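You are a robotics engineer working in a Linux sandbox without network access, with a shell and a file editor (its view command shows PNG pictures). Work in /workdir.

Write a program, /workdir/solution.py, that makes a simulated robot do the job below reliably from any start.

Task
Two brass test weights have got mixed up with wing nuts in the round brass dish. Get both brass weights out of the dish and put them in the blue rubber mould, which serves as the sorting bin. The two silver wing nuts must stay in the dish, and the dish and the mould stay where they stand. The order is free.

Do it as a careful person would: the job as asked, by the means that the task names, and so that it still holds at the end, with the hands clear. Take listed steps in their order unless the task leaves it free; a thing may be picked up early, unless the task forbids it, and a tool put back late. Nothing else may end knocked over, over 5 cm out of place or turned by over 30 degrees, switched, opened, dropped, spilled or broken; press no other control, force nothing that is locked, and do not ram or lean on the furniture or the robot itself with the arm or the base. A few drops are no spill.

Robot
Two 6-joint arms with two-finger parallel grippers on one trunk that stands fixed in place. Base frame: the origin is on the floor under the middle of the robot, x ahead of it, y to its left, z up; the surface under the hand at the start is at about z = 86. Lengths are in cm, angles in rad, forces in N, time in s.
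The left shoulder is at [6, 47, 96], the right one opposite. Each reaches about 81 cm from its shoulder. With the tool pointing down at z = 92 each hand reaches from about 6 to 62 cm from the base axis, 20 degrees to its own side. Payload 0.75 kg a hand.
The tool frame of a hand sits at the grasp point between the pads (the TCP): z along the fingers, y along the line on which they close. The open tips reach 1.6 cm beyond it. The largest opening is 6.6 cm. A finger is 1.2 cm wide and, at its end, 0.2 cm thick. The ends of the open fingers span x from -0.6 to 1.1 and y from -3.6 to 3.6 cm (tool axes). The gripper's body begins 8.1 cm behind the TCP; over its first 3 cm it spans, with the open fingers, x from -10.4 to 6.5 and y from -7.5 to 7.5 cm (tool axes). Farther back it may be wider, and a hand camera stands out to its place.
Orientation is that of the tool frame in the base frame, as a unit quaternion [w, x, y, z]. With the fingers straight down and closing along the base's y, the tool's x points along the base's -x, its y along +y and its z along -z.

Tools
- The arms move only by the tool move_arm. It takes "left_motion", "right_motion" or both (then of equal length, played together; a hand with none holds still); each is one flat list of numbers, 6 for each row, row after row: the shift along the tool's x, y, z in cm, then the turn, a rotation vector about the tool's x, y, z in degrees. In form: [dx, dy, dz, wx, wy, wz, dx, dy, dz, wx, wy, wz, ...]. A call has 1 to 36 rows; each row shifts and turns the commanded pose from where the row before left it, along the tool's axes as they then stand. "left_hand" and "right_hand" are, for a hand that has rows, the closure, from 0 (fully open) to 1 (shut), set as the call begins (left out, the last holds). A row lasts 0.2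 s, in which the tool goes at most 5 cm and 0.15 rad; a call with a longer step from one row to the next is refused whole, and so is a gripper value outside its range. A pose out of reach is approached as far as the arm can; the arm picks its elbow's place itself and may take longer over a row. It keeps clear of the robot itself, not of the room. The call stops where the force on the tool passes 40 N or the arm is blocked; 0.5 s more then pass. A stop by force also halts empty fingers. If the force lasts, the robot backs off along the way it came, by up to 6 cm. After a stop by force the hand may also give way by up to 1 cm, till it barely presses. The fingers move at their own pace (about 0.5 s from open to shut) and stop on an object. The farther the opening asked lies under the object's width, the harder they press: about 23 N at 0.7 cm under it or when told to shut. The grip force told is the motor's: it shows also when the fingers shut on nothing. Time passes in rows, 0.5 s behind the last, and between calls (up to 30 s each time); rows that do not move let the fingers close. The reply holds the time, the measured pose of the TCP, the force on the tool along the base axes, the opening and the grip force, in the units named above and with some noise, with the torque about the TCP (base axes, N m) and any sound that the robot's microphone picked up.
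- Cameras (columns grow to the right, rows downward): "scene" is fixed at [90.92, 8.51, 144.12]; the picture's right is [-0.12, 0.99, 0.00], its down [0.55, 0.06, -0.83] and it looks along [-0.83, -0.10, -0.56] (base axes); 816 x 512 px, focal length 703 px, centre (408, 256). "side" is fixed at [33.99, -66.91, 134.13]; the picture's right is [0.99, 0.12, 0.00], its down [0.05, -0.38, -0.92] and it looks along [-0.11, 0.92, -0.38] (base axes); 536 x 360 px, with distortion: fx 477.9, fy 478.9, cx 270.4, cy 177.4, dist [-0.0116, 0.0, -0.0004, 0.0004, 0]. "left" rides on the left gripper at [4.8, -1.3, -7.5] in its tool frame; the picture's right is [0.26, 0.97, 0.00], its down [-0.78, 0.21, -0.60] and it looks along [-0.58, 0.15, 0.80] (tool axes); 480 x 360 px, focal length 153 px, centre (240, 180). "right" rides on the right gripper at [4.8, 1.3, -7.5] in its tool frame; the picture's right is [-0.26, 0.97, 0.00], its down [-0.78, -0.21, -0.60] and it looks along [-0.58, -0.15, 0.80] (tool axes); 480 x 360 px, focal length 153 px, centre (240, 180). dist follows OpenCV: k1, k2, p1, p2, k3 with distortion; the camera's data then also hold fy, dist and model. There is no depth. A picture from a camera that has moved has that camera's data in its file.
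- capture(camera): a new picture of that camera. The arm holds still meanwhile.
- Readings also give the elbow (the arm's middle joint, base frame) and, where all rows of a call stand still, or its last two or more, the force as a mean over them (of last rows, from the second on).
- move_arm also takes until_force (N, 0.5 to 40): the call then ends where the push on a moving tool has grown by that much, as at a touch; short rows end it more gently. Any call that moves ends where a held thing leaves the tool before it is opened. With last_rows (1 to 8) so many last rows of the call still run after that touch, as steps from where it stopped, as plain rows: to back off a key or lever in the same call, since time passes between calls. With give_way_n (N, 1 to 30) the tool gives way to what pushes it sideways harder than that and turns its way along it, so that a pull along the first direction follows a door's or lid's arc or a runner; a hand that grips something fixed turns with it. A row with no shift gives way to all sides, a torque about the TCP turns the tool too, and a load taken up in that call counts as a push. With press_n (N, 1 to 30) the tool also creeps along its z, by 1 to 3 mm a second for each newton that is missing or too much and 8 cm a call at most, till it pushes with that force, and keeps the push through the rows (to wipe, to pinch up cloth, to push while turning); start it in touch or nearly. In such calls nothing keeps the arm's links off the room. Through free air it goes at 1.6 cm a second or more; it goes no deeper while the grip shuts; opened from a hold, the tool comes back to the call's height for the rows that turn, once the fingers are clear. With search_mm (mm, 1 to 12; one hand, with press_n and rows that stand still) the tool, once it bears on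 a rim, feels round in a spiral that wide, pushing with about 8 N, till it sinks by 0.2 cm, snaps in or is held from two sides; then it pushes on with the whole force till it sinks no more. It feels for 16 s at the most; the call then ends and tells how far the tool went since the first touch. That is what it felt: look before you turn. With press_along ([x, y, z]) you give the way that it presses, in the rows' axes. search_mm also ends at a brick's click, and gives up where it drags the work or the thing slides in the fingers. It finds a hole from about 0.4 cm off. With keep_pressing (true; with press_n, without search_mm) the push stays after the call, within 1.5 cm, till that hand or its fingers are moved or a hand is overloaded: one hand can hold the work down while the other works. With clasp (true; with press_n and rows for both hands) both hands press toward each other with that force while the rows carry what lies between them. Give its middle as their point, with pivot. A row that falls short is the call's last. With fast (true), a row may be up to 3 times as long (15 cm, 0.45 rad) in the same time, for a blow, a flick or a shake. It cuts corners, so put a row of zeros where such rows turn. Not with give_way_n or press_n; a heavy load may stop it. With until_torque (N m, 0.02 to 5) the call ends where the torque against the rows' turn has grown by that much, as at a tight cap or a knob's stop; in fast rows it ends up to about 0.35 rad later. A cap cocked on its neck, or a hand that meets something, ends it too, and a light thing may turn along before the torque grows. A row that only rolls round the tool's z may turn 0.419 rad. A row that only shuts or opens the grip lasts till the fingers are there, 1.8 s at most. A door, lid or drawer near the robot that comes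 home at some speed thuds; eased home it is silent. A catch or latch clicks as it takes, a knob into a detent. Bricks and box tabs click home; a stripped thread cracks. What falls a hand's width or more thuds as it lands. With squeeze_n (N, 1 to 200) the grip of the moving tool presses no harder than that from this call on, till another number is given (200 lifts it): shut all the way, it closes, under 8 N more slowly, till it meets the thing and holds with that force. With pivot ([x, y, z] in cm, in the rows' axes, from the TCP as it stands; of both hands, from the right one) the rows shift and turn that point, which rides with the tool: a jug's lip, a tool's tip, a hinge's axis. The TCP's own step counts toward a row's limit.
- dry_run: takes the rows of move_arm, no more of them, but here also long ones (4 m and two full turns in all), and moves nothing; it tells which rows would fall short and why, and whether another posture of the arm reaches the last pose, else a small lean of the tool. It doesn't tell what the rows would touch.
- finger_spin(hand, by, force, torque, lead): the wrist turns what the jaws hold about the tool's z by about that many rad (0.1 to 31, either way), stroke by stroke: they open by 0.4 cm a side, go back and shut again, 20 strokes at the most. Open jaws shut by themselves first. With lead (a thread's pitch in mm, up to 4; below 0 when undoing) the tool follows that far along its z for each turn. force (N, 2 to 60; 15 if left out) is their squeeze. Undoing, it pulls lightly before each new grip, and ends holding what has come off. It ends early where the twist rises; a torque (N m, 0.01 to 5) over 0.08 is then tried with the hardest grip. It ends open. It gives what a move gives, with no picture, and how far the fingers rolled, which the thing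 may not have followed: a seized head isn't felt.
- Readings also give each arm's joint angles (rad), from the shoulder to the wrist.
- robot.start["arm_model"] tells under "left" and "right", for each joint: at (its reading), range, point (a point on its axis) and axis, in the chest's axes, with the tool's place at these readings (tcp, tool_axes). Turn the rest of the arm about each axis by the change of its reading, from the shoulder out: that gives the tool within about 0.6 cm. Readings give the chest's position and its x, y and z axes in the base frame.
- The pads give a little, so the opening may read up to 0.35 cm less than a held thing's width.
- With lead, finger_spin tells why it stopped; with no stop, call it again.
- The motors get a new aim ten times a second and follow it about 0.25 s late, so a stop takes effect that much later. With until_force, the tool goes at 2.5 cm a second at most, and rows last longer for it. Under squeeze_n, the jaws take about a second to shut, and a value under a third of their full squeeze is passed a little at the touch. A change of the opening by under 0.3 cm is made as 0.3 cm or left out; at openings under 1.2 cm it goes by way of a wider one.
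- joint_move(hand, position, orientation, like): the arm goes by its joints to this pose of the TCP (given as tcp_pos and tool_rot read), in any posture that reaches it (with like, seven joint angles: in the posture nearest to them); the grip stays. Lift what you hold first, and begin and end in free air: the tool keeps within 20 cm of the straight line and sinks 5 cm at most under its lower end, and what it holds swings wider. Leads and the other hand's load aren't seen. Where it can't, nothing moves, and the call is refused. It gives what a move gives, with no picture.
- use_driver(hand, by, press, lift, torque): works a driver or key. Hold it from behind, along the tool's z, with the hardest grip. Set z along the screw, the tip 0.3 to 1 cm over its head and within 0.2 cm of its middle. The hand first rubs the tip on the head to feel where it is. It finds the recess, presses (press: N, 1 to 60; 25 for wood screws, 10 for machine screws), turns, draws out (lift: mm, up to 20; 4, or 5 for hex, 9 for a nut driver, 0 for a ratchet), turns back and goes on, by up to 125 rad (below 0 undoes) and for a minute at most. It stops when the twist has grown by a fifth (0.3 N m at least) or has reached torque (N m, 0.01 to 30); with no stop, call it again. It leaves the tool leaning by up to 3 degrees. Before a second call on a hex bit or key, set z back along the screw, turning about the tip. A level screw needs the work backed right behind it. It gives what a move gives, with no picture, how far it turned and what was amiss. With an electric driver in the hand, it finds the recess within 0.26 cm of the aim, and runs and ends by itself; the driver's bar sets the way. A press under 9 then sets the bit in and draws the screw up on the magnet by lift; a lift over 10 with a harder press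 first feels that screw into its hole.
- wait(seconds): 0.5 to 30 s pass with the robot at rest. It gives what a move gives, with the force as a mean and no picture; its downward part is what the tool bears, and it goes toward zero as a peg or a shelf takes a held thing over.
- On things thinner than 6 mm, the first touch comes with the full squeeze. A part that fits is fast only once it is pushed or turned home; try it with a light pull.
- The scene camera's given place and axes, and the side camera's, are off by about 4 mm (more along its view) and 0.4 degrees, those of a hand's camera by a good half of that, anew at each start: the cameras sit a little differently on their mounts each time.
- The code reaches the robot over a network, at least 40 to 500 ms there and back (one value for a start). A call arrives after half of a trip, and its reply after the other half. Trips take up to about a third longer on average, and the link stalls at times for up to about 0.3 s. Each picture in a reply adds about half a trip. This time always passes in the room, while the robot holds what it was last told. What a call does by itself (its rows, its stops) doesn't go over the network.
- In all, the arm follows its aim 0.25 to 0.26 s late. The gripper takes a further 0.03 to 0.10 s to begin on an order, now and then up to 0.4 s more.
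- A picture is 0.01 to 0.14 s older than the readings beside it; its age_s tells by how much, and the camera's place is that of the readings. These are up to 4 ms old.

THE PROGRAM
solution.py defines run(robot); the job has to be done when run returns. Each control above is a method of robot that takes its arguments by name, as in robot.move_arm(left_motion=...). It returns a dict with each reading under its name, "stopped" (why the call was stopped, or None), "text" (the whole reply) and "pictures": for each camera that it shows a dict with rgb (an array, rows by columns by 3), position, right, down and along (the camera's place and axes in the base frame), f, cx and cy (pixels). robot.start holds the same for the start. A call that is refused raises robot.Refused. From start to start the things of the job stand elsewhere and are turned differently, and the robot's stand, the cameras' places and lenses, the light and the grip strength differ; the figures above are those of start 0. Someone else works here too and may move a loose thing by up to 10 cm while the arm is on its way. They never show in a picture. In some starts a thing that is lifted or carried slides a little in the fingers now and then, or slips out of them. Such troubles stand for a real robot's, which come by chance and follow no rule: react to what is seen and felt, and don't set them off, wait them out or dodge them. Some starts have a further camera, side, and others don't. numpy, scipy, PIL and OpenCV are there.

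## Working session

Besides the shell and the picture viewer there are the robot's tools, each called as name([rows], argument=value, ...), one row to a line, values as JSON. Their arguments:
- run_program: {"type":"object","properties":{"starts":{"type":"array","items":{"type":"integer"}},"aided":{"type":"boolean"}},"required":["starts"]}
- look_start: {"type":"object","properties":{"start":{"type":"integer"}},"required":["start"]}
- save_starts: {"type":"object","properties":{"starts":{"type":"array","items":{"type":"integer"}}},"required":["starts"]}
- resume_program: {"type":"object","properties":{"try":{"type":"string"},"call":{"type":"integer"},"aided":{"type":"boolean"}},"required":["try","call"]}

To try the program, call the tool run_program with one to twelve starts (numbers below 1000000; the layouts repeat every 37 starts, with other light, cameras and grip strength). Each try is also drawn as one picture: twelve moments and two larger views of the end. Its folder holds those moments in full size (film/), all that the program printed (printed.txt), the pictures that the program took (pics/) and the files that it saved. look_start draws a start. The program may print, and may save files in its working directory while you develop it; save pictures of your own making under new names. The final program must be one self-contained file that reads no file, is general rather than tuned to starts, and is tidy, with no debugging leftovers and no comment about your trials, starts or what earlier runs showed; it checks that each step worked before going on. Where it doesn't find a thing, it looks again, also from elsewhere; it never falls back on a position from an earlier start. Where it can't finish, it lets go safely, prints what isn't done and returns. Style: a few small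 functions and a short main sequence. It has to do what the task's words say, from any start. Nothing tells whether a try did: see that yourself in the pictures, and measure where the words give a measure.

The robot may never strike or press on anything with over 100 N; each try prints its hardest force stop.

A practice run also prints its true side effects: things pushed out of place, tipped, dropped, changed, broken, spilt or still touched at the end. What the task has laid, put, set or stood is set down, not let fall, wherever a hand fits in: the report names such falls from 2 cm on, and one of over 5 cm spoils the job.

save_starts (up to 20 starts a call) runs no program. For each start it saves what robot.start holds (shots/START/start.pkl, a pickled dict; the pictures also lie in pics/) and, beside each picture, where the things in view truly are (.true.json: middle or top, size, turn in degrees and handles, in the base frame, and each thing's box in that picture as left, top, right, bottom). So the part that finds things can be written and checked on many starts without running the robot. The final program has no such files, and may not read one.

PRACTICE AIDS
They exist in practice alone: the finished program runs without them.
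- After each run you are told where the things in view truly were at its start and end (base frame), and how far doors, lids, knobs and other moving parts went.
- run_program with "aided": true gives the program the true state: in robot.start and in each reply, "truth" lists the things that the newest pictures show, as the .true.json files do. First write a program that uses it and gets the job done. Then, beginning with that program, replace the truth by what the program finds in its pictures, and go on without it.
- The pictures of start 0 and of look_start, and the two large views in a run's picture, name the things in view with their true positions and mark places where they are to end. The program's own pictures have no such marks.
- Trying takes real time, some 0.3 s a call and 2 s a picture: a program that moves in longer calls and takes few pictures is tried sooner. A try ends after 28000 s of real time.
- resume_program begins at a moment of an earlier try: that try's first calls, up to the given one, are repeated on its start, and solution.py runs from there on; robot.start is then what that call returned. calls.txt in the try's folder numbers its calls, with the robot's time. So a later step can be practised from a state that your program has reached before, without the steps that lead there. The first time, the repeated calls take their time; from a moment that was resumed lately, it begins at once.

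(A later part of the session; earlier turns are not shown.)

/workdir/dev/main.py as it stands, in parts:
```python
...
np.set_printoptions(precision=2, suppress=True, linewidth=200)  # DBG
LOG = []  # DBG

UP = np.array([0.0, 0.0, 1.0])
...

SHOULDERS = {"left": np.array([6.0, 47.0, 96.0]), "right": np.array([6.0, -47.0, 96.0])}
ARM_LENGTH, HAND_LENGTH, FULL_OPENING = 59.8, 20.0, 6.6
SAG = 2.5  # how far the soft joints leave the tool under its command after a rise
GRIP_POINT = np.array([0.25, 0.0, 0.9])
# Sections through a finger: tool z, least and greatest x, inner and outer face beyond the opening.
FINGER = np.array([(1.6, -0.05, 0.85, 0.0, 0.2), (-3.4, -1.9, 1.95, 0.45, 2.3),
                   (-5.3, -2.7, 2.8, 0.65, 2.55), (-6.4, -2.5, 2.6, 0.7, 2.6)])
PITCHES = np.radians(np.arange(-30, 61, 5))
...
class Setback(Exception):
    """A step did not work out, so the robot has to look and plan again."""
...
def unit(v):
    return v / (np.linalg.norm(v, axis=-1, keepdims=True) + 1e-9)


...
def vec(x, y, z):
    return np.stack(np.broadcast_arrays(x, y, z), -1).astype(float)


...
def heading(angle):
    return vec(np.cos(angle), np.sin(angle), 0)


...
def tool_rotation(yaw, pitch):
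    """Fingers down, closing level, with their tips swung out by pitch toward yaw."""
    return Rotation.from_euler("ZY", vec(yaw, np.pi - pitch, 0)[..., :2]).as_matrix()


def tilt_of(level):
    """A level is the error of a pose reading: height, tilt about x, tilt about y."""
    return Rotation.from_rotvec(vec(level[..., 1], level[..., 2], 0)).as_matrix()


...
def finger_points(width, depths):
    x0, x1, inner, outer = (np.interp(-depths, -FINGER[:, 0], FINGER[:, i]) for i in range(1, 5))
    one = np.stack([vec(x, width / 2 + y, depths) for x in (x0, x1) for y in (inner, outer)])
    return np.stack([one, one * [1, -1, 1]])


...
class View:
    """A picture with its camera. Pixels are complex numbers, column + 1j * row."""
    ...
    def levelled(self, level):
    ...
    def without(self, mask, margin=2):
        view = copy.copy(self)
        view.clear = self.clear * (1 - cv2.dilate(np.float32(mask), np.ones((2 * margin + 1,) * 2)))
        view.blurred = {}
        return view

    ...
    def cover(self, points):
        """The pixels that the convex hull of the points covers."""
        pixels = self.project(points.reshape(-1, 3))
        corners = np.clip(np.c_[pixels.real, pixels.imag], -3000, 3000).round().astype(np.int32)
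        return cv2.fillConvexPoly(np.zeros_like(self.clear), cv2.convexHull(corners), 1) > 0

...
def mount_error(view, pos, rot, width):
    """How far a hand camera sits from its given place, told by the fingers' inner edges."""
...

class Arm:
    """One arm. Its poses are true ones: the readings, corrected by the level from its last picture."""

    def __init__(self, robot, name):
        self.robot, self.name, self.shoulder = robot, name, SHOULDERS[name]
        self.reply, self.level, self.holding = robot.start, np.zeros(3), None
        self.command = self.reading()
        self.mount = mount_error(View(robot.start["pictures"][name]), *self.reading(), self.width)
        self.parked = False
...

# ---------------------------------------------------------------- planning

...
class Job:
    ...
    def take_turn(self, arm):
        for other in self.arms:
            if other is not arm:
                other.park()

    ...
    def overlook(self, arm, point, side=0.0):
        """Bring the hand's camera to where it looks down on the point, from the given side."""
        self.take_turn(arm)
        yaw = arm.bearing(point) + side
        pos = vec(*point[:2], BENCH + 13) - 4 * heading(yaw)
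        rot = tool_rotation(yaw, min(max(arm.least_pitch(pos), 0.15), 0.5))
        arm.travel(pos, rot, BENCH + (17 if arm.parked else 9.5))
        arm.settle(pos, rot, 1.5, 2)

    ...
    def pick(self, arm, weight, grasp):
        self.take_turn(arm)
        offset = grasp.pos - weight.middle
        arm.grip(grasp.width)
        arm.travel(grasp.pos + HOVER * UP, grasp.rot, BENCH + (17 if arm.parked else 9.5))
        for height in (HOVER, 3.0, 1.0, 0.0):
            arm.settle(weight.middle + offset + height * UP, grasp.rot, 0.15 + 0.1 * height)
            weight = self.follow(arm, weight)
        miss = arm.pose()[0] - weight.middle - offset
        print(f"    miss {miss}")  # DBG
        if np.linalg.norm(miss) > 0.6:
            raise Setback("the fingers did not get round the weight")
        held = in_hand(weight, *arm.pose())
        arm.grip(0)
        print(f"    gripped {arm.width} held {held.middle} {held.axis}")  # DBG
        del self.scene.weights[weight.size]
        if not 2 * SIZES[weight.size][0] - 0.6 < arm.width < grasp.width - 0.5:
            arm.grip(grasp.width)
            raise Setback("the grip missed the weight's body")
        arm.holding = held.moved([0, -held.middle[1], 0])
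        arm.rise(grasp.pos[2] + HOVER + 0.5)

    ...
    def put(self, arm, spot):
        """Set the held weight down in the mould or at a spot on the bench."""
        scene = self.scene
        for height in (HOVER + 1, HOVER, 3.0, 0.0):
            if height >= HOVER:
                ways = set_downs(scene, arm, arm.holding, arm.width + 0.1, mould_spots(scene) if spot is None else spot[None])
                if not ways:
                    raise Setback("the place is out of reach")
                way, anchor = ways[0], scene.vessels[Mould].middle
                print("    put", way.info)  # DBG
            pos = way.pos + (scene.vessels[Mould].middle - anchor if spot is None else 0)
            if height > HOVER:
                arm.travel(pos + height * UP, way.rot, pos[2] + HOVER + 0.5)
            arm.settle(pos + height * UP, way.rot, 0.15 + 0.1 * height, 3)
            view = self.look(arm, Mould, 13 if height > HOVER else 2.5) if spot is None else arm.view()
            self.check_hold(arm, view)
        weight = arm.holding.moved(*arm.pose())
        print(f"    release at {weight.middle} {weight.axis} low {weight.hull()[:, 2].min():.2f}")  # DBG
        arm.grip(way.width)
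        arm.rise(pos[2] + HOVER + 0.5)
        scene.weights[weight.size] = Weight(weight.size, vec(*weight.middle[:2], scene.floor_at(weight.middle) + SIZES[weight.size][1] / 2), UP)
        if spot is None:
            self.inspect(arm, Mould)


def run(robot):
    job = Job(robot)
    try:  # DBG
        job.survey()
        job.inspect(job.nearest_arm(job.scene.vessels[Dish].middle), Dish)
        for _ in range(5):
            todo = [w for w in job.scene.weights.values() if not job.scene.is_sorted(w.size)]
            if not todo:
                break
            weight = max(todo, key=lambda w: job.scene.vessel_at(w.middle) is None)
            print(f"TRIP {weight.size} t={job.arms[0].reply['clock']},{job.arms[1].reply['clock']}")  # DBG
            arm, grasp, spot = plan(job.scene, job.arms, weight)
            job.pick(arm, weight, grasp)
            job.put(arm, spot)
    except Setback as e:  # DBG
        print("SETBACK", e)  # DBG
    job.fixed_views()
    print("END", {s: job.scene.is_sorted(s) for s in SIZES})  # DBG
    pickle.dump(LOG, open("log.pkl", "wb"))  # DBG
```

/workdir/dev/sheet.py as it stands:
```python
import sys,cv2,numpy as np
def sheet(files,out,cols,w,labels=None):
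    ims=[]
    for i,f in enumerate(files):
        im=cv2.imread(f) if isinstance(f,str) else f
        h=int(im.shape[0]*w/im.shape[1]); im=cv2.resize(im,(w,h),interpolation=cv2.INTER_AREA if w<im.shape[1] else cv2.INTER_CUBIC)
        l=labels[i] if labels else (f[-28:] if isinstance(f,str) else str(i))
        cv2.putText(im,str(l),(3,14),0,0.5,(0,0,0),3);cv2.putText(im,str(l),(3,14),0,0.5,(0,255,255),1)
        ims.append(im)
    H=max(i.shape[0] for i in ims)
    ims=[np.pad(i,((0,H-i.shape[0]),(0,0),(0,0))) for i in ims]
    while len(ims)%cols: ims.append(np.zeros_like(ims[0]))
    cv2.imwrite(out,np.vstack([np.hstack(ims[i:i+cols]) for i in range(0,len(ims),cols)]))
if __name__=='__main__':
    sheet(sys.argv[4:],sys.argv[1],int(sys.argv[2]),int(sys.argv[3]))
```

```bash
cd /workdir/dev; python3 - <<'E'
s=open('main.py').read()
a=s.index('class Arm:');b=s.index('# ---------------------------------------------------------------- planning')
s=s[:a]+'''class Chain:
    """The joints of an arm, from its model."""

    def __init__(self, model, chest):
        self.used = np.any(model["axis"], axis=1)
        self.at, self.axes, self.points = (np.array(model[key], float)[self.used] for key in ("at", "axis", "point"))
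        self.chest, self.tcp = np.array(chest, float), np.array(model["tcp"], float)
        self.tool = Rotation.from_matrix(np.transpose(model["tool_axes"])).as_matrix()

    def forward(self, angles):
        """The tool's position and rotation, and how they change with each joint."""
        rot, shift, axes, points = np.eye(3), self.chest, [], []
        for axis, point, turn in zip(unit(self.axes), self.points, angles - self.at):
            axes.append(rot @ axis)
            points.append(rot @ point + shift)
            step = cv2.Rodrigues(axes[-1] * turn)[0]
            rot, shift = step @ rot, step @ (shift - points[-1]) + points[-1]
        pos = rot @ self.tcp + shift
        return pos, rot @ self.tool, np.c_[np.cross(axes, pos - np.array(points)), axes].T

    def inverse(self, pos, rot, angles):
        for _ in range(8):
            at, turned, slopes = self.forward(angles)
            step = np.linalg.lstsq(slopes, np.r_[pos - at, turn_between(turned, rot)], rcond=1e-4)[0]
            angles = angles + step / max(abs(step).max() / 0.15, 1)
        return angles


class Arm:
    """One arm. Its poses are true ones: the readings, corrected by the level from its last picture."""

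    def __init__(self, robot, name):
        self.robot, self.name = robot, name
        self.chain = Chain(robot.start["arm_model"][name], robot.start["chest position"])
        self.shoulder = self.chain.chest + self.chain.points[1]
        self.reply, self.level, self.holding, self.parked = robot.start, np.zeros(3), None, False
        self.command, self.leads = self.reading(), LEADS.copy()
        self.mount = mount_error(View(robot.start["pictures"][name]), *self.reading(), self.width)

    @property
    def width(self):
        return self.reply[f"{self.name}_gripper_width"]

    def reading(self):
        rot = Rotation.from_quat(np.roll(self.reply[f"{self.name}_tool_rot"], -1)).as_matrix()
        return np.array(self.reply[f"{self.name}_tcp_pos"], float), rot

    def angles(self):
        return self.chain.inverse(*self.reading(), np.array(self.reply[f"{self.name}_joint angles"])[self.chain.used])

    def pose(self):
        pos, rot = self.reading()
        return pos + self.level[0] * UP, tilt_of(self.level) @ rot

    def as_read(self, pos, rot):
        return pos - self.level[0] * UP, tilt_of(self.level).T @ rot

    def bearing(self, point):
        return np.arctan2(point[1] - self.shoulder[1], point[0] - self.shoulder[0])

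    def stretch(self, pos, rot):
        pos, rot = self.as_read(pos, rot)
        return np.linalg.norm(pos - HAND_LENGTH * rot[..., 2] - self.shoulder, axis=-1)

    def least_pitch(self, point):
        fits = self.stretch(point, tool_rotation(self.bearing(point), PITCHES)) < ARM_LENGTH - 1
        return max(PITCHES[fits].min(initial=PITCHES[-1]), 0.0)

    def within_reach(self, pos, rot):
        wrist = pos - HAND_LENGTH * rot[:, 2] - self.shoulder
        excess = np.linalg.norm(wrist[:2]) - np.sqrt(ARM_LENGTH ** 2 - wrist[2] ** 2)
        return pos - max(excess, 0) * unit(wrist * [1, 1, 0])

    def view(self):
        view = View(self.robot.capture(camera=self.name)["pictures"][self.name])
        pos, rot = self.reading()
        view.eye, view.pivot, view.slack = view.eye + rot @ self.mount, pos, np.array([0.5, 0.05, 0.05])
        for finger in finger_points(self.width, FINGER[:, 0]):
            view = view.without(view.cover(pos + finger @ rot.T), 3)
        return view.levelled(self.level)

    def send(self, rows, **options):
        self.reply = self.robot.move_arm(**{f"{self.name}_motion": np.ravel(rows).tolist()}, **options)
        if self.reply["stopped"]:
            self.command = self.reading()
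            print(self.reply["text"])  # DBG
            raise Setback(f"the {self.name} arm stopped: {self.reply['stopped']}")
        if self.holding and self.width < 1.0:
            raise Setback("the weight slipped out")

    def row_to(self, pos, rot):
        """Rows that take the commanded pose there."""
        start, turned = self.command
        shift, turn = pos - start, turn_between(turned, rot)
        count = int(max(np.linalg.norm(shift) / 4.8, np.linalg.norm(turn) / 0.145)) + 1
        frames = Rotation.from_rotvec(np.arange(count)[:, None] * turn / count).as_matrix() @ turned
        self.command = pos, rot
        return np.c_[shift @ frames, np.degrees(turn @ frames)] / count

    def glide(self, pos, rot, step):
        """Go along a straight line. Each joint is commanded ahead by what its friction holds it back."""
        (start, turned), (pos, rot) = self.reading(), self.as_read(pos, rot)
        turn = turn_between(turned, rot)
        count = int(max(np.linalg.norm(pos - start) / step, np.linalg.norm(turn) / 0.1)) + 1
        angles = since = self.angles()
        lead = np.clip(self.chain.inverse(*self.command, angles) - angles, *self.leads)
        way, rows = np.zeros(6), []
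        for share in np.arange(1, count + 1) / count:
            frame = cv2.Rodrigues(share * turn)[0] @ turned
            angles = self.chain.inverse(self.within_reach(start + share * (pos - start), frame), frame, angles)
            moving = abs(angles - since) > 0.002
            way, since = np.where(moving, np.sign(angles - since), way), np.where(moving, angles, since)
            lead = np.select([way < 0, way > 0], self.leads, lead)
            rows.extend(self.row_to(*self.chain.forward(angles + lead)[:2]))
        self.parked = False
        for first in range(0, len(rows), 36):
            self.send(rows[first:first + 36])
        learned = self.leads + 0.6 * (angles - self.angles()) * [way < 0, way > 0]
        self.leads = np.clip(learned, LEADS - LEAD_RANGE, LEADS + LEAD_RANGE)
        MOVES.append((self.name, pos - start, self.reading()[0] - self.within_reach(pos, rot), way, angles - self.angles(), self.leads, self.reply["clock"]))  # DBG

    def rise(self, z):
        pos, rot = self.pose()
        if pos[2] < z - 0.5:
            self.glide(vec(*pos[:2], z), rot, 1.0)

    def travel(self, pos, rot, height):
        """Cross at no less than the height to above the pose."""
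        self.rise(height)
        self.glide(vec(*pos[:2], max(pos[2], height)), rot, 2.0 if self.holding else 3.0)

    def settle(self, pos, rot, tolerance):
        goal = self.within_reach(*self.as_read(pos, rot))
        errs = []  # DBG
        for _ in range(4):
            if np.linalg.norm(goal - self.reading()[0]) > tolerance or np.linalg.norm(turn_between(self.pose()[1], rot)) > 0.04:
                self.glide(pos, rot, 0.8)
                errs.append(str(self.reading()[0] - goal))  # DBG
        print(f"    settle z {self.pose()[0][2]:.2f}", *errs)  # DBG

    def grip(self, width):
        self.holding = None
        self.send(np.zeros((3, 6)), **{f"{self.name}_hand": float(np.clip(1 - width / FULL_OPENING, 0, 1))})

    def park(self):
        if not self.parked:
            place = vec(24, 0.7 * self.shoulder[1], 108)
            self.travel(place, tool_rotation(self.bearing(place), 0.0), 103)
            self.parked = True


'''+s[b:]
s=s.replace('''SHOULDERS = {"left": np.array([6.0, 47.0, 96.0]), "right": np.array([6.0, -47.0, 96.0])}
''','''HANDS = ("left", "right")
''').replace('SHOULDERS','HANDS')
s=s.replace('''SAG = 2.5  # how far the soft joints leave the tool under its command after a rise
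''','''# How far each joint's command has to lead it against friction, turning down and up, and how far that may vary.
LEADS = np.array([(-3, -28, -10, -3, -6, -3), (3, 5, 10, 2, 6, 2)]) / 1000
LEAD_RANGE = np.array([8, 22, 14, 8, 10, 8]) / 1000
''')
s=s.replace('''def tilt_of(level):''','''def turn_between(before, after):
    return Rotation.from_matrix(after @ before.T).as_rotvec()


def tilt_of(level):''')
s=s.replace("LOG = []  # DBG","LOG, MOVES = [], []  # DBG").replace('pickle.dump(LOG,','pickle.dump((LOG, MOVES),')
s=s.replace("arm.settle(pos, rot, 1.5, 2)","arm.settle(pos, rot, 1.5)").replace("0.15 + 0.1 * height, 3)","0.2 + 0.1 * height)").replace("0.15 + 0.1 * height)","0.2 + 0.1 * height)")
open('main.py','w').write(s)
s=s[:s.index('def run(robot)')]+'''
def run(robot):
    global ARM_LENGTH
    job=Job(robot); arm=job.arms[1]; job.take_turn(arm)
    rng=np.random.default_rng(0)
    for pos,pitch in ((vec(42,-10,104),0.2),(vec(52,-6,101),0.45),(vec(40,-20,101),0.0)):
        rot=tool_rotation(arm.bearing(pos),pitch)
        for k in range(3):
            arm.glide(pos,rot,3)
            for d in (3.5,5.5,6.5): arm.settle(pos-d*UP+rng.normal(size=3)*0.3,rot,0.2)
    for L in (59.8,60.1,60.3,60.45):
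        ARM_LENGTH=L; pos=vec(60,0,98); rot=tool_rotation(arm.bearing(pos),0.5)
        for d in (0,1,2): arm.settle(pos-d*UP,rot,0.2); print(L,arm.stretch(*arm.pose()),arm.angles())
    pickle.dump(MOVES,open('log.pkl','wb'))
'''
open('../solution.py','w').write(s)
E
python3 -c "
from util import *
print(start(0).keys())"
```

```text
dict_keys(['stopped', 'text', 'clock', 'left_tcp_pos', 'left_tool_rot', 'left_wrist_force', 'left_ft_torque', 'left_gripper_width', 'left_gripper_force', 'left_joint angles', 'left_elbow', 'right_tcp_pos', 'right_tool_rot', 'right_wrist_force', 'right_ft_torque', 'right_gripper_width', 'right_gripper_force', 'right_joint angles', 'right_elbow', 'chest position', 'chest axes', 'pictures', 'arm_model'])
```

run_program(starts=[3], aided=true)

```text
start 3: the program crashed; ended at 74 s after 53 calls; force stops 1, the hardest at 40 N; side effects: none; picture: runs/009_start3/film.png
truly, at the start (base frame, cm): middle test weight middle [50.8, -12.6, 88.0], turned 7.0 degrees; soap mould middle [32.4, 8.5, 88.5], turned -70.0 degrees; large test weight middle [46.3, -17.2, 88.2], turned 7.0 degrees; diesel injector middle [40.5, 22.4, 92.5], turned 7.0 degrees; wing nut middle [45.8, -12.7, 87.2], turned 7.0 degrees; diesel injector middle [40.0, 26.4, 92.5], turned 7.0 degrees; brass dish middle [48.6, -14.9, 88.9], turned 7.0 degrees; diesel injector middle [39.6, 30.4, 92.5], turned 7.0 degrees; wing nut middle [51.3, -17.1, 87.2], turned 7.0 degrees; injector rack middle [39.8, 28.4, 88.0], turned 7.0 degrees; diesel injector middle [39.1, 34.3, 92.5], turned 7.0 degrees; workshop rag middle [45.6, -38.0, 86.1], its own corners [[39.5, -48.2, 86.1], [54.0, -45.9, 86.1], [51.5, -28.4, 86.1], [36.9, -30.7, 86.2]],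 100% lying open; injector tester pump lever middle [66.8, 23.4, 109.9], turned to -0.0 degrees (shut 0.0, open 40.0); blow booth door middle [66.7, -38.2, 97.7], turned to 0.0 degrees (shut 0.0, open 105.0); battery charger switch middle [69.6, -12.5, 90.5], turned to -0.0 degrees (shut 0.0, open 70.0)
truly, at the end (base frame, cm): middle test weight middle [50.8, -12.6, 88.0], turned 7.0 degrees; soap mould middle [32.4, 8.5, 88.5], turned -70.0 degrees; large test weight middle [46.3, -17.2, 88.2], turned 7.0 degrees; brass dish middle [48.6, -14.9, 88.9], turned 7.0 degrees; wing nut middle [45.8, -12.7, 87.2], turned 7.0 degrees; wing nut middle [51.3, -17.1, 87.2], turned 7.0 degrees; battery charger switch middle [69.6, -12.5, 90.5], turned to -0.0 degrees (shut 0.0, open 70.0); diesel injector middle [39.1, 34.3, 92.5], turned 7.0 degrees; diesel injector middle [39.6, 30.4, 92.5], turned 7.0 degrees; diesel injector middle [40.0, 26.4, 92.5], turned 7.0 degrees; diesel injector middle [40.5, 22.4, 92.5], turned 7.0 degrees; injector rack middle [39.8, 28.4, 88.0], turned 7.0 degrees; rusty pipe nipple middle [36.6, 47.9, 87.3], turned 97.0 degrees; rusty coach bolt middle [35.3, 53.5, 86.9], turned 97.0 degrees; injector tester pump lever middle [66.8, 23.4, 109.9], turned to -0.0 degrees (shut 0.0, open 40.0); blow booth door middle [66.7, -38.2, 97.7], turned to 0.0 degrees (shut 0.0, open 105.0)
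truly, parts that move: injector tester pump lever turns from 0 (shut) to 40 (open) degrees: -0 at the start, -0 to -0 on the way, -0 at the end; blow booth door turns from 0 (shut) to 105 (open) degrees: 0 at the start, 0 to 0 on the way, 0 at the end; battery charger switch turns from 0 (shut) to 70 (open) degrees: -0 at the start, -0 to -0 on the way, -0 at the end
09 [-0.03 -0.1   0.  ]
    settle z 95.67 [-0.1   0.09  0.06]
    settle z 94.65 [ 0.04  0.03 -0.05]
    settle z 97.56 [ 0.15 -0.02  0.24] [-0.11 -0.19 -0.22] [-0.03 -0.1  -0.07]
    settle z 95.37 [0.01 0.02 0.07]
    settle z 95.11 [0.01 0.16 0.23] [-0.06  0.05  0.09]
    settle z 97.35 [ 0.1   0.02 -0.07]
    settle z 95.73 [-0.09 -0.01  0.04]
    settle z 94.59 [-0.01  0.06  0.19] [ 0.   -0.05 -0.12]
    settle z 98.08 [ 0.08 -0.    0.03]
    settle z 95.86 [-0.01 -0.07  0.08]
    settle z 94.55 [-0.06 -0.1  -0.01]
clock: 73.9
left_tcp_pos: [23.68, 33.24, 108.31]
left_tool_rot: [0.005, 0.324, 0.946, -0.006]
left_wrist_force: [0.6, -1.3, -0.4]
left_ft_torque: [-0.02, 0.01, 0.01]
left_gripper_width: 6.59
left_gripper_force: 0.1
left_joint angles: [0.654, -0.452, 0.0, 1.934, 0.007, 1.648, -0.005]
left_elbow: [-0.09, 51.69, 125.59]
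right_tcp_pos: [55.81, -3.37, 96.24]
right_tool_rot: [0.221, -0.342, 0.91, 0.081]
right_wrist_force: [-16.4, -15.2, -5.6]
right_ft_torque: [0.13, -0.05, 0.03]
right_gripper_width: 6.59
right_gripper_force: 0.1
right_joint angles: [0.721, 0.916, 0.0, 0.504, -0.003, 1.248, 0.0]
right_elbow: [26.6, -28.91, 109.52]
right joints allow a turn about the tool's z of: [2.967, -2.967]
chest position: [0.02, 0.01, 96.01]
chest axes: [[1.0, 0.0, 0.0], [0.0, 1.0, 0.0], [0.0, 0.0, 1.0]]
stops so far: 1, the hardest at 40 N
stopped in row 4 (right hand): the force on the tool passed its limit at 40 N (the readings are from after the stop); the commanded pose is now the measured one
Traceback (most recent call last):
  File "solution.py", line 905, in run
    for d in (0,1,2): arm.settle(pos-d*UP,rot,0.2); print(L,arm.stretch(*arm.pose()),arm.angles())
                      ~~~~~~~~~~^^^^^^^^^^^^^^^^^^
  File "solution.py", line 553, in settle
    self.glide(pos, rot, 0.8)
    ~~~~~~~~~~^^^^^^^^^^^^^^^
  File "solution.py", line 533, in glide
    self.send(rows[first:first + 36])
    ~~~~~~~~~^^^^^^^^^^^^^^^^^^^^^^^^
  File "solution.py", line 503, in send
    raise Setback(f"the {self.name} arm stopped: {self.reply['stopped']}")
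<run_path>.Setback: the right arm stopped: stopped in row 4 (right hand): the force on the tool passed its limit at 40 N (the readings are from after the stop); the commanded pose is now the measured one
```

```bash
cd /workdir; python3 - <<'E'
s=open('dev/main.py').read()
s=s.replace('''            print(self.reply["text"])  # DBG\n''','')
s=s[:s.index('def run(robot)')]+'''
def run(robot):
    global ARM_LENGTH
    job=Job(robot); arm=job.arms[1]; job.take_turn(arm)
    for L in (58,58.8,59.3,59.7,60.0,60.3):
        ARM_LENGTH=L; rot=tool_rotation(0.7,0.5); pos=arm.within_reach(vec(60,0,96),rot); u=heading(0.7);o=f'{L}:'
        for step in (0.8,0.3):
          for d in (-2*u+2*UP,0*u,-1*u,0*u,-3*UP,3*UP-u,-3*UP,-3*UP+0.5*u):
            try:
                arm.glide(pos+d,rot,step); o+=f' {np.linalg.norm(arm.reply["right_wrist_force"]):.0f}/{np.linalg.norm(MOVES[-1][2]):.1f}'
            except Setback as e: o+=' STOP'
          o+=' |'
        print(o,f'{arm.stretch(*arm.pose()):.2f}')
'''
open('solution.py','w').write(s)
E
```

```text
(no output)
```

run_program(starts=[3,40], aided=true)

```text
start 3: the program ran to its end; ended at 196 s after 97 calls; force stops 26, the hardest at 40 N; side effects: none; picture: runs/010_start3/film.png
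truly, at the start (base frame, cm): middle test weight middle [50.8, -12.6, 88.0], turned 7.0 degrees; soap mould middle [32.4, 8.5, 88.5], turned -70.0 degrees; large test weight middle [46.3, -17.2, 88.2], turned 7.0 degrees; diesel injector middle [40.5, 22.4, 92.5], turned 7.0 degrees; wing nut middle [45.8, -12.7, 87.2], turned 7.0 degrees; diesel injector middle [40.0, 26.4, 92.5], turned 7.0 degrees; brass dish middle [48.6, -14.9, 88.9], turned 7.0 degrees; diesel injector middle [39.6, 30.4, 92.5], turned 7.0 degrees; wing nut middle [51.3, -17.1, 87.2], turned 7.0 degrees; injector rack middle [39.8, 28.4, 88.0], turned 7.0 degrees; diesel injector middle [39.1, 34.3, 92.5], turned 7.0 degrees; workshop rag middle [45.6, -38.0, 86.1], its own corners [[39.5, -48.2, 86.1], [54.0, -45.9, 86.1], [51.5, -28.4, 86.1], [36.9, -30.7, 86.2]], 100% lying open; injector tester pump lever middle [66.8, 23.4, 109.9], turned to -0.0 degrees (shut 0.0, open 40.0); blow booth door middle [66.7, -38.2, 97.7], turned to 0.0 degrees (shut 0.0, open 105.0); battery charger switch middle [69.6, -12.5, 90.5], turned to -0.0 degrees (shut 0.0, open 70.0)
truly, at the end (base frame, cm): middle test weight middle [50.8, -12.6, 88.0], turned 7.0 degrees; soap mould middle [32.4, 8.5, 88.5], turned -70.0 degrees; large test weight middle [46.3, -17.2, 88.2], turned 7.0 degrees; brass dish middle [48.6, -14.9, 88.9], turned 7.0 degrees; battery charger switch middle [69.6, -12.5, 90.5], turned to -0.0 degrees (shut 0.0, open 70.0); wing nut middle [45.8, -12.7, 87.2], turned 7.0 degrees; wing nut middle [51.3, -17.1, 87.2], turned 7.0 degrees; diesel injector middle [39.1, 34.3, 92.5], turned 7.0 degrees; diesel injector middle [39.6, 30.4, 92.5], turned 7.0 degrees; diesel injector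 middle [40.0, 26.4, 92.5], turned 7.0 degrees; diesel injector middle [40.5, 22.4, 92.5], turned 7.0 degrees; injector rack middle [39.8, 28.4, 88.0], turned 7.0 degrees; rusty pipe nipple middle [36.6, 47.9, 87.3], turned 97.0 degrees; rusty coach bolt middle [35.3, 53.5, 86.9], turned 97.0 degrees; injector tester pump lever middle [66.8, 23.4, 109.9], turned to -0.0 degrees (shut 0.0, open 40.0); rusty hinge strap middle [35.2, 60.1, 86.4], turned 97.0 degrees
truly, parts that move: injector tester pump lever turns from 0 (shut) to 40 (open) degrees: -0 at the start, -0 to -0 on the way, -0 at the end; blow booth door turns from 0 (shut) to 105 (open) degrees: 0 at the start, 0 to 0 on the way, 0 at the end; battery charger switch turns from 0 (shut) to 70 (open) degrees: -0 at the start, -0 to -0 on the way, -0 at the end
58: 29/0.2 34/0.2 35/0.7 18/0.1 34/0.3 11/0.2 11/0.3 33/0.2 | 32/0.2 34/0.1 35/0.1 34/0.1 11/0.2 9/0.1 6/0.2 34/0.1 | 57.81
58.8: 34/0.1 36/0.2 37/0.3 35/0.3 37/0.1 10/0.2 9/0.2 35/0.2 | 32/0.1 36/0.1 38/0.1 37/0.1 39/0.1 10/0.1 5/0.3 36/0.0 | 58.40
59.3: 27/0.2 38/0.2 38/0.2 36/0.2 STOP 11/0.9 10/0.8 37/0.1 | STOP 37/0.5 STOP 37/0.3 STOP STOP 11/0.8 36/0.2 | 58.93
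59.7: 33/0.3 37/0.3 38/0.3 STOP 33/0.4 12/0.5 10/0.3 37/0.2 | STOP 25/1.3 STOP 38/1.0 STOP STOP 15/0.1 37/0.5 | 59.38
60.0: STOP 35/0.5 STOP 35/0.9 STOP 9/0.6 STOP STOP | STOP 18/0.7 STOP 34/0.2 STOP 31/0.2 STOP 38/0.4 | 59.42
60.3: STOP 32/0.4 STOP 30/0.7 STOP 32/0.7 9/0.7 37/0.5 | STOP 21/0.9 STOP 33/0.4 STOP 29/0.3 STOP 36/0.3 | 60.06

start 40: the program ran to its end; ended at 191 s after 98 calls; force stops 27, the hardest at 40 N; side effects: none; picture: runs/010_start40/film.png
truly, at the start (base frame, cm): middle test weight middle [50.8, -12.6, 88.0], turned 7.0 degrees; soap mould middle [32.4, 8.5, 88.5], turned -70.0 degrees; large test weight middle [46.3, -17.2, 88.2], turned 7.0 degrees; diesel injector middle [40.5, 22.4, 92.5], turned 7.0 degrees; wing nut middle [45.8, -12.7, 87.2], turned 7.0 degrees; brass dish middle [48.6, -14.9, 88.9], turned 7.0 degrees; diesel injector middle [40.0, 26.4, 92.5], turned 7.0 degrees; wing nut middle [51.4, -17.1, 87.2], turned 7.0 degrees; diesel injector middle [39.6, 30.4, 92.5], turned 7.0 degrees; workshop rag middle [45.6, -38.0, 86.1], its own corners [[39.5, -48.1, 86.1], [54.1, -45.8, 86.1], [51.5, -28.4, 86.1], [36.9, -30.7, 86.2]], 100% lying open; injector rack middle [39.8, 28.4, 88.0], turned 7.0 degrees; diesel injector middle [39.1, 34.4, 92.5], turned 7.0 degrees; injector tester pump lever middle [66.8, 23.4, 109.9], turned to -0.0 degrees (shut 0.0, open 40.0); blow booth door middle [66.7, -38.1, 97.7], turned to 0.0 degrees (shut 0.0, open 105.0); battery charger switch middle [69.6, -12.5, 90.5], turned to -0.0 degrees (shut 0.0, open 70.0)
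truly, at the end (base frame, cm): middle test weight middle [50.8, -12.6, 88.0], turned 7.0 degrees; soap mould middle [32.4, 8.5, 88.5], turned -70.0 degrees; large test weight middle [46.3, -17.2, 88.2], turned 7.0 degrees; brass dish middle [48.6, -14.9, 88.9], turned 7.0 degrees; battery charger switch middle [69.6, -12.5, 90.5], turned to -0.0 degrees (shut 0.0, open 70.0); wing nut middle [45.8, -12.7, 87.2], turned 7.0 degrees; diesel injector middle [39.1, 34.4, 92.5], turned 7.0 degrees; diesel injector middle [39.6, 30.4, 92.5], turned 7.0 degrees; diesel injector middle [40.0, 26.4, 92.5], turned 7.0 degrees; diesel injector middle [40.5, 22.4, 92.5], turned 7.0 degrees; injector rack middle [39.8, 28.4, 88.0], turned 7.0 degrees; rusty pipe nipple middle [36.5, 48.0, 87.3], turned 97.0 degrees; rusty coach bolt middle [35.3, 53.6, 86.9], turned 97.0 degrees; injector tester pump lever middle [66.8, 23.4, 109.9], turned to -0.0 degrees (shut 0.0, open 40.0); rusty hinge strap middle [35.1, 60.1, 86.4], turned 97.0 degrees; blow booth door middle [66.7, -38.1, 97.7], turned to 0.0 degrees (shut 0.0, open 105.0)
truly, parts that move: injector tester pump lever turns from 0 (shut) to 40 (open) degrees: -0 at the start, -0 to -0 on the way, -0 at the end; blow booth door turns from 0 (shut) to 105 (open) degrees: 0 at the start, 0 to 0 on the way, 0 at the end; battery charger switch turns from 0 (shut) to 70 (open) degrees: -0 at the start, -0 to -0 on the way, -0 at the end
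58: 24/0.1 34/0.1 35/0.7 33/0.2 10/0.2 9/0.1 5/0.2 31/0.3 | 33/0.3 30/0.1 34/0.1 34/0.1 5/0.7 10/0.4 8/0.2 33/0.2 | 57.74
58.8: 32/0.2 36/0.1 37/0.1 36/0.3 14/0.4 8/0.3 10/0.3 35/0.3 | 34/0.2 36/0.3 37/0.1 37/0.1 10/0.2 37/0.5 10/0.3 35/0.1 | 58.58
59.3: 33/0.3 34/0.4 STOP 34/0.3 STOP 9/1.2 36/0.4 36/0.7 | STOP 38/0.4 STOP 37/0.1 STOP 9/0.5 STOP 12/0.8 | 58.85
59.7: 32/1.1 38/0.2 STOP 37/0.8 STOP 11/0.3 6/1.2 37/0.3 | STOP 38/0.4 STOP 37/0.4 STOP STOP 19/0.3 37/0.3 | 59.29
60.0: STOP 34/0.9 40/0.4 35/1.8 STOP STOP STOP 15/1.7 | STOP 37/0.2 STOP 35/0.3 STOP STOP 12/0.7 37/0.4 | 59.60
60.3: STOP 28/1.2 STOP 30/0.4 STOP 32/0.6 11/0.2 37/0.5 | STOP 27/0.2 STOP 30/0.3 STOP 3/0.7 STOP 25/0.5 | 59.93
```

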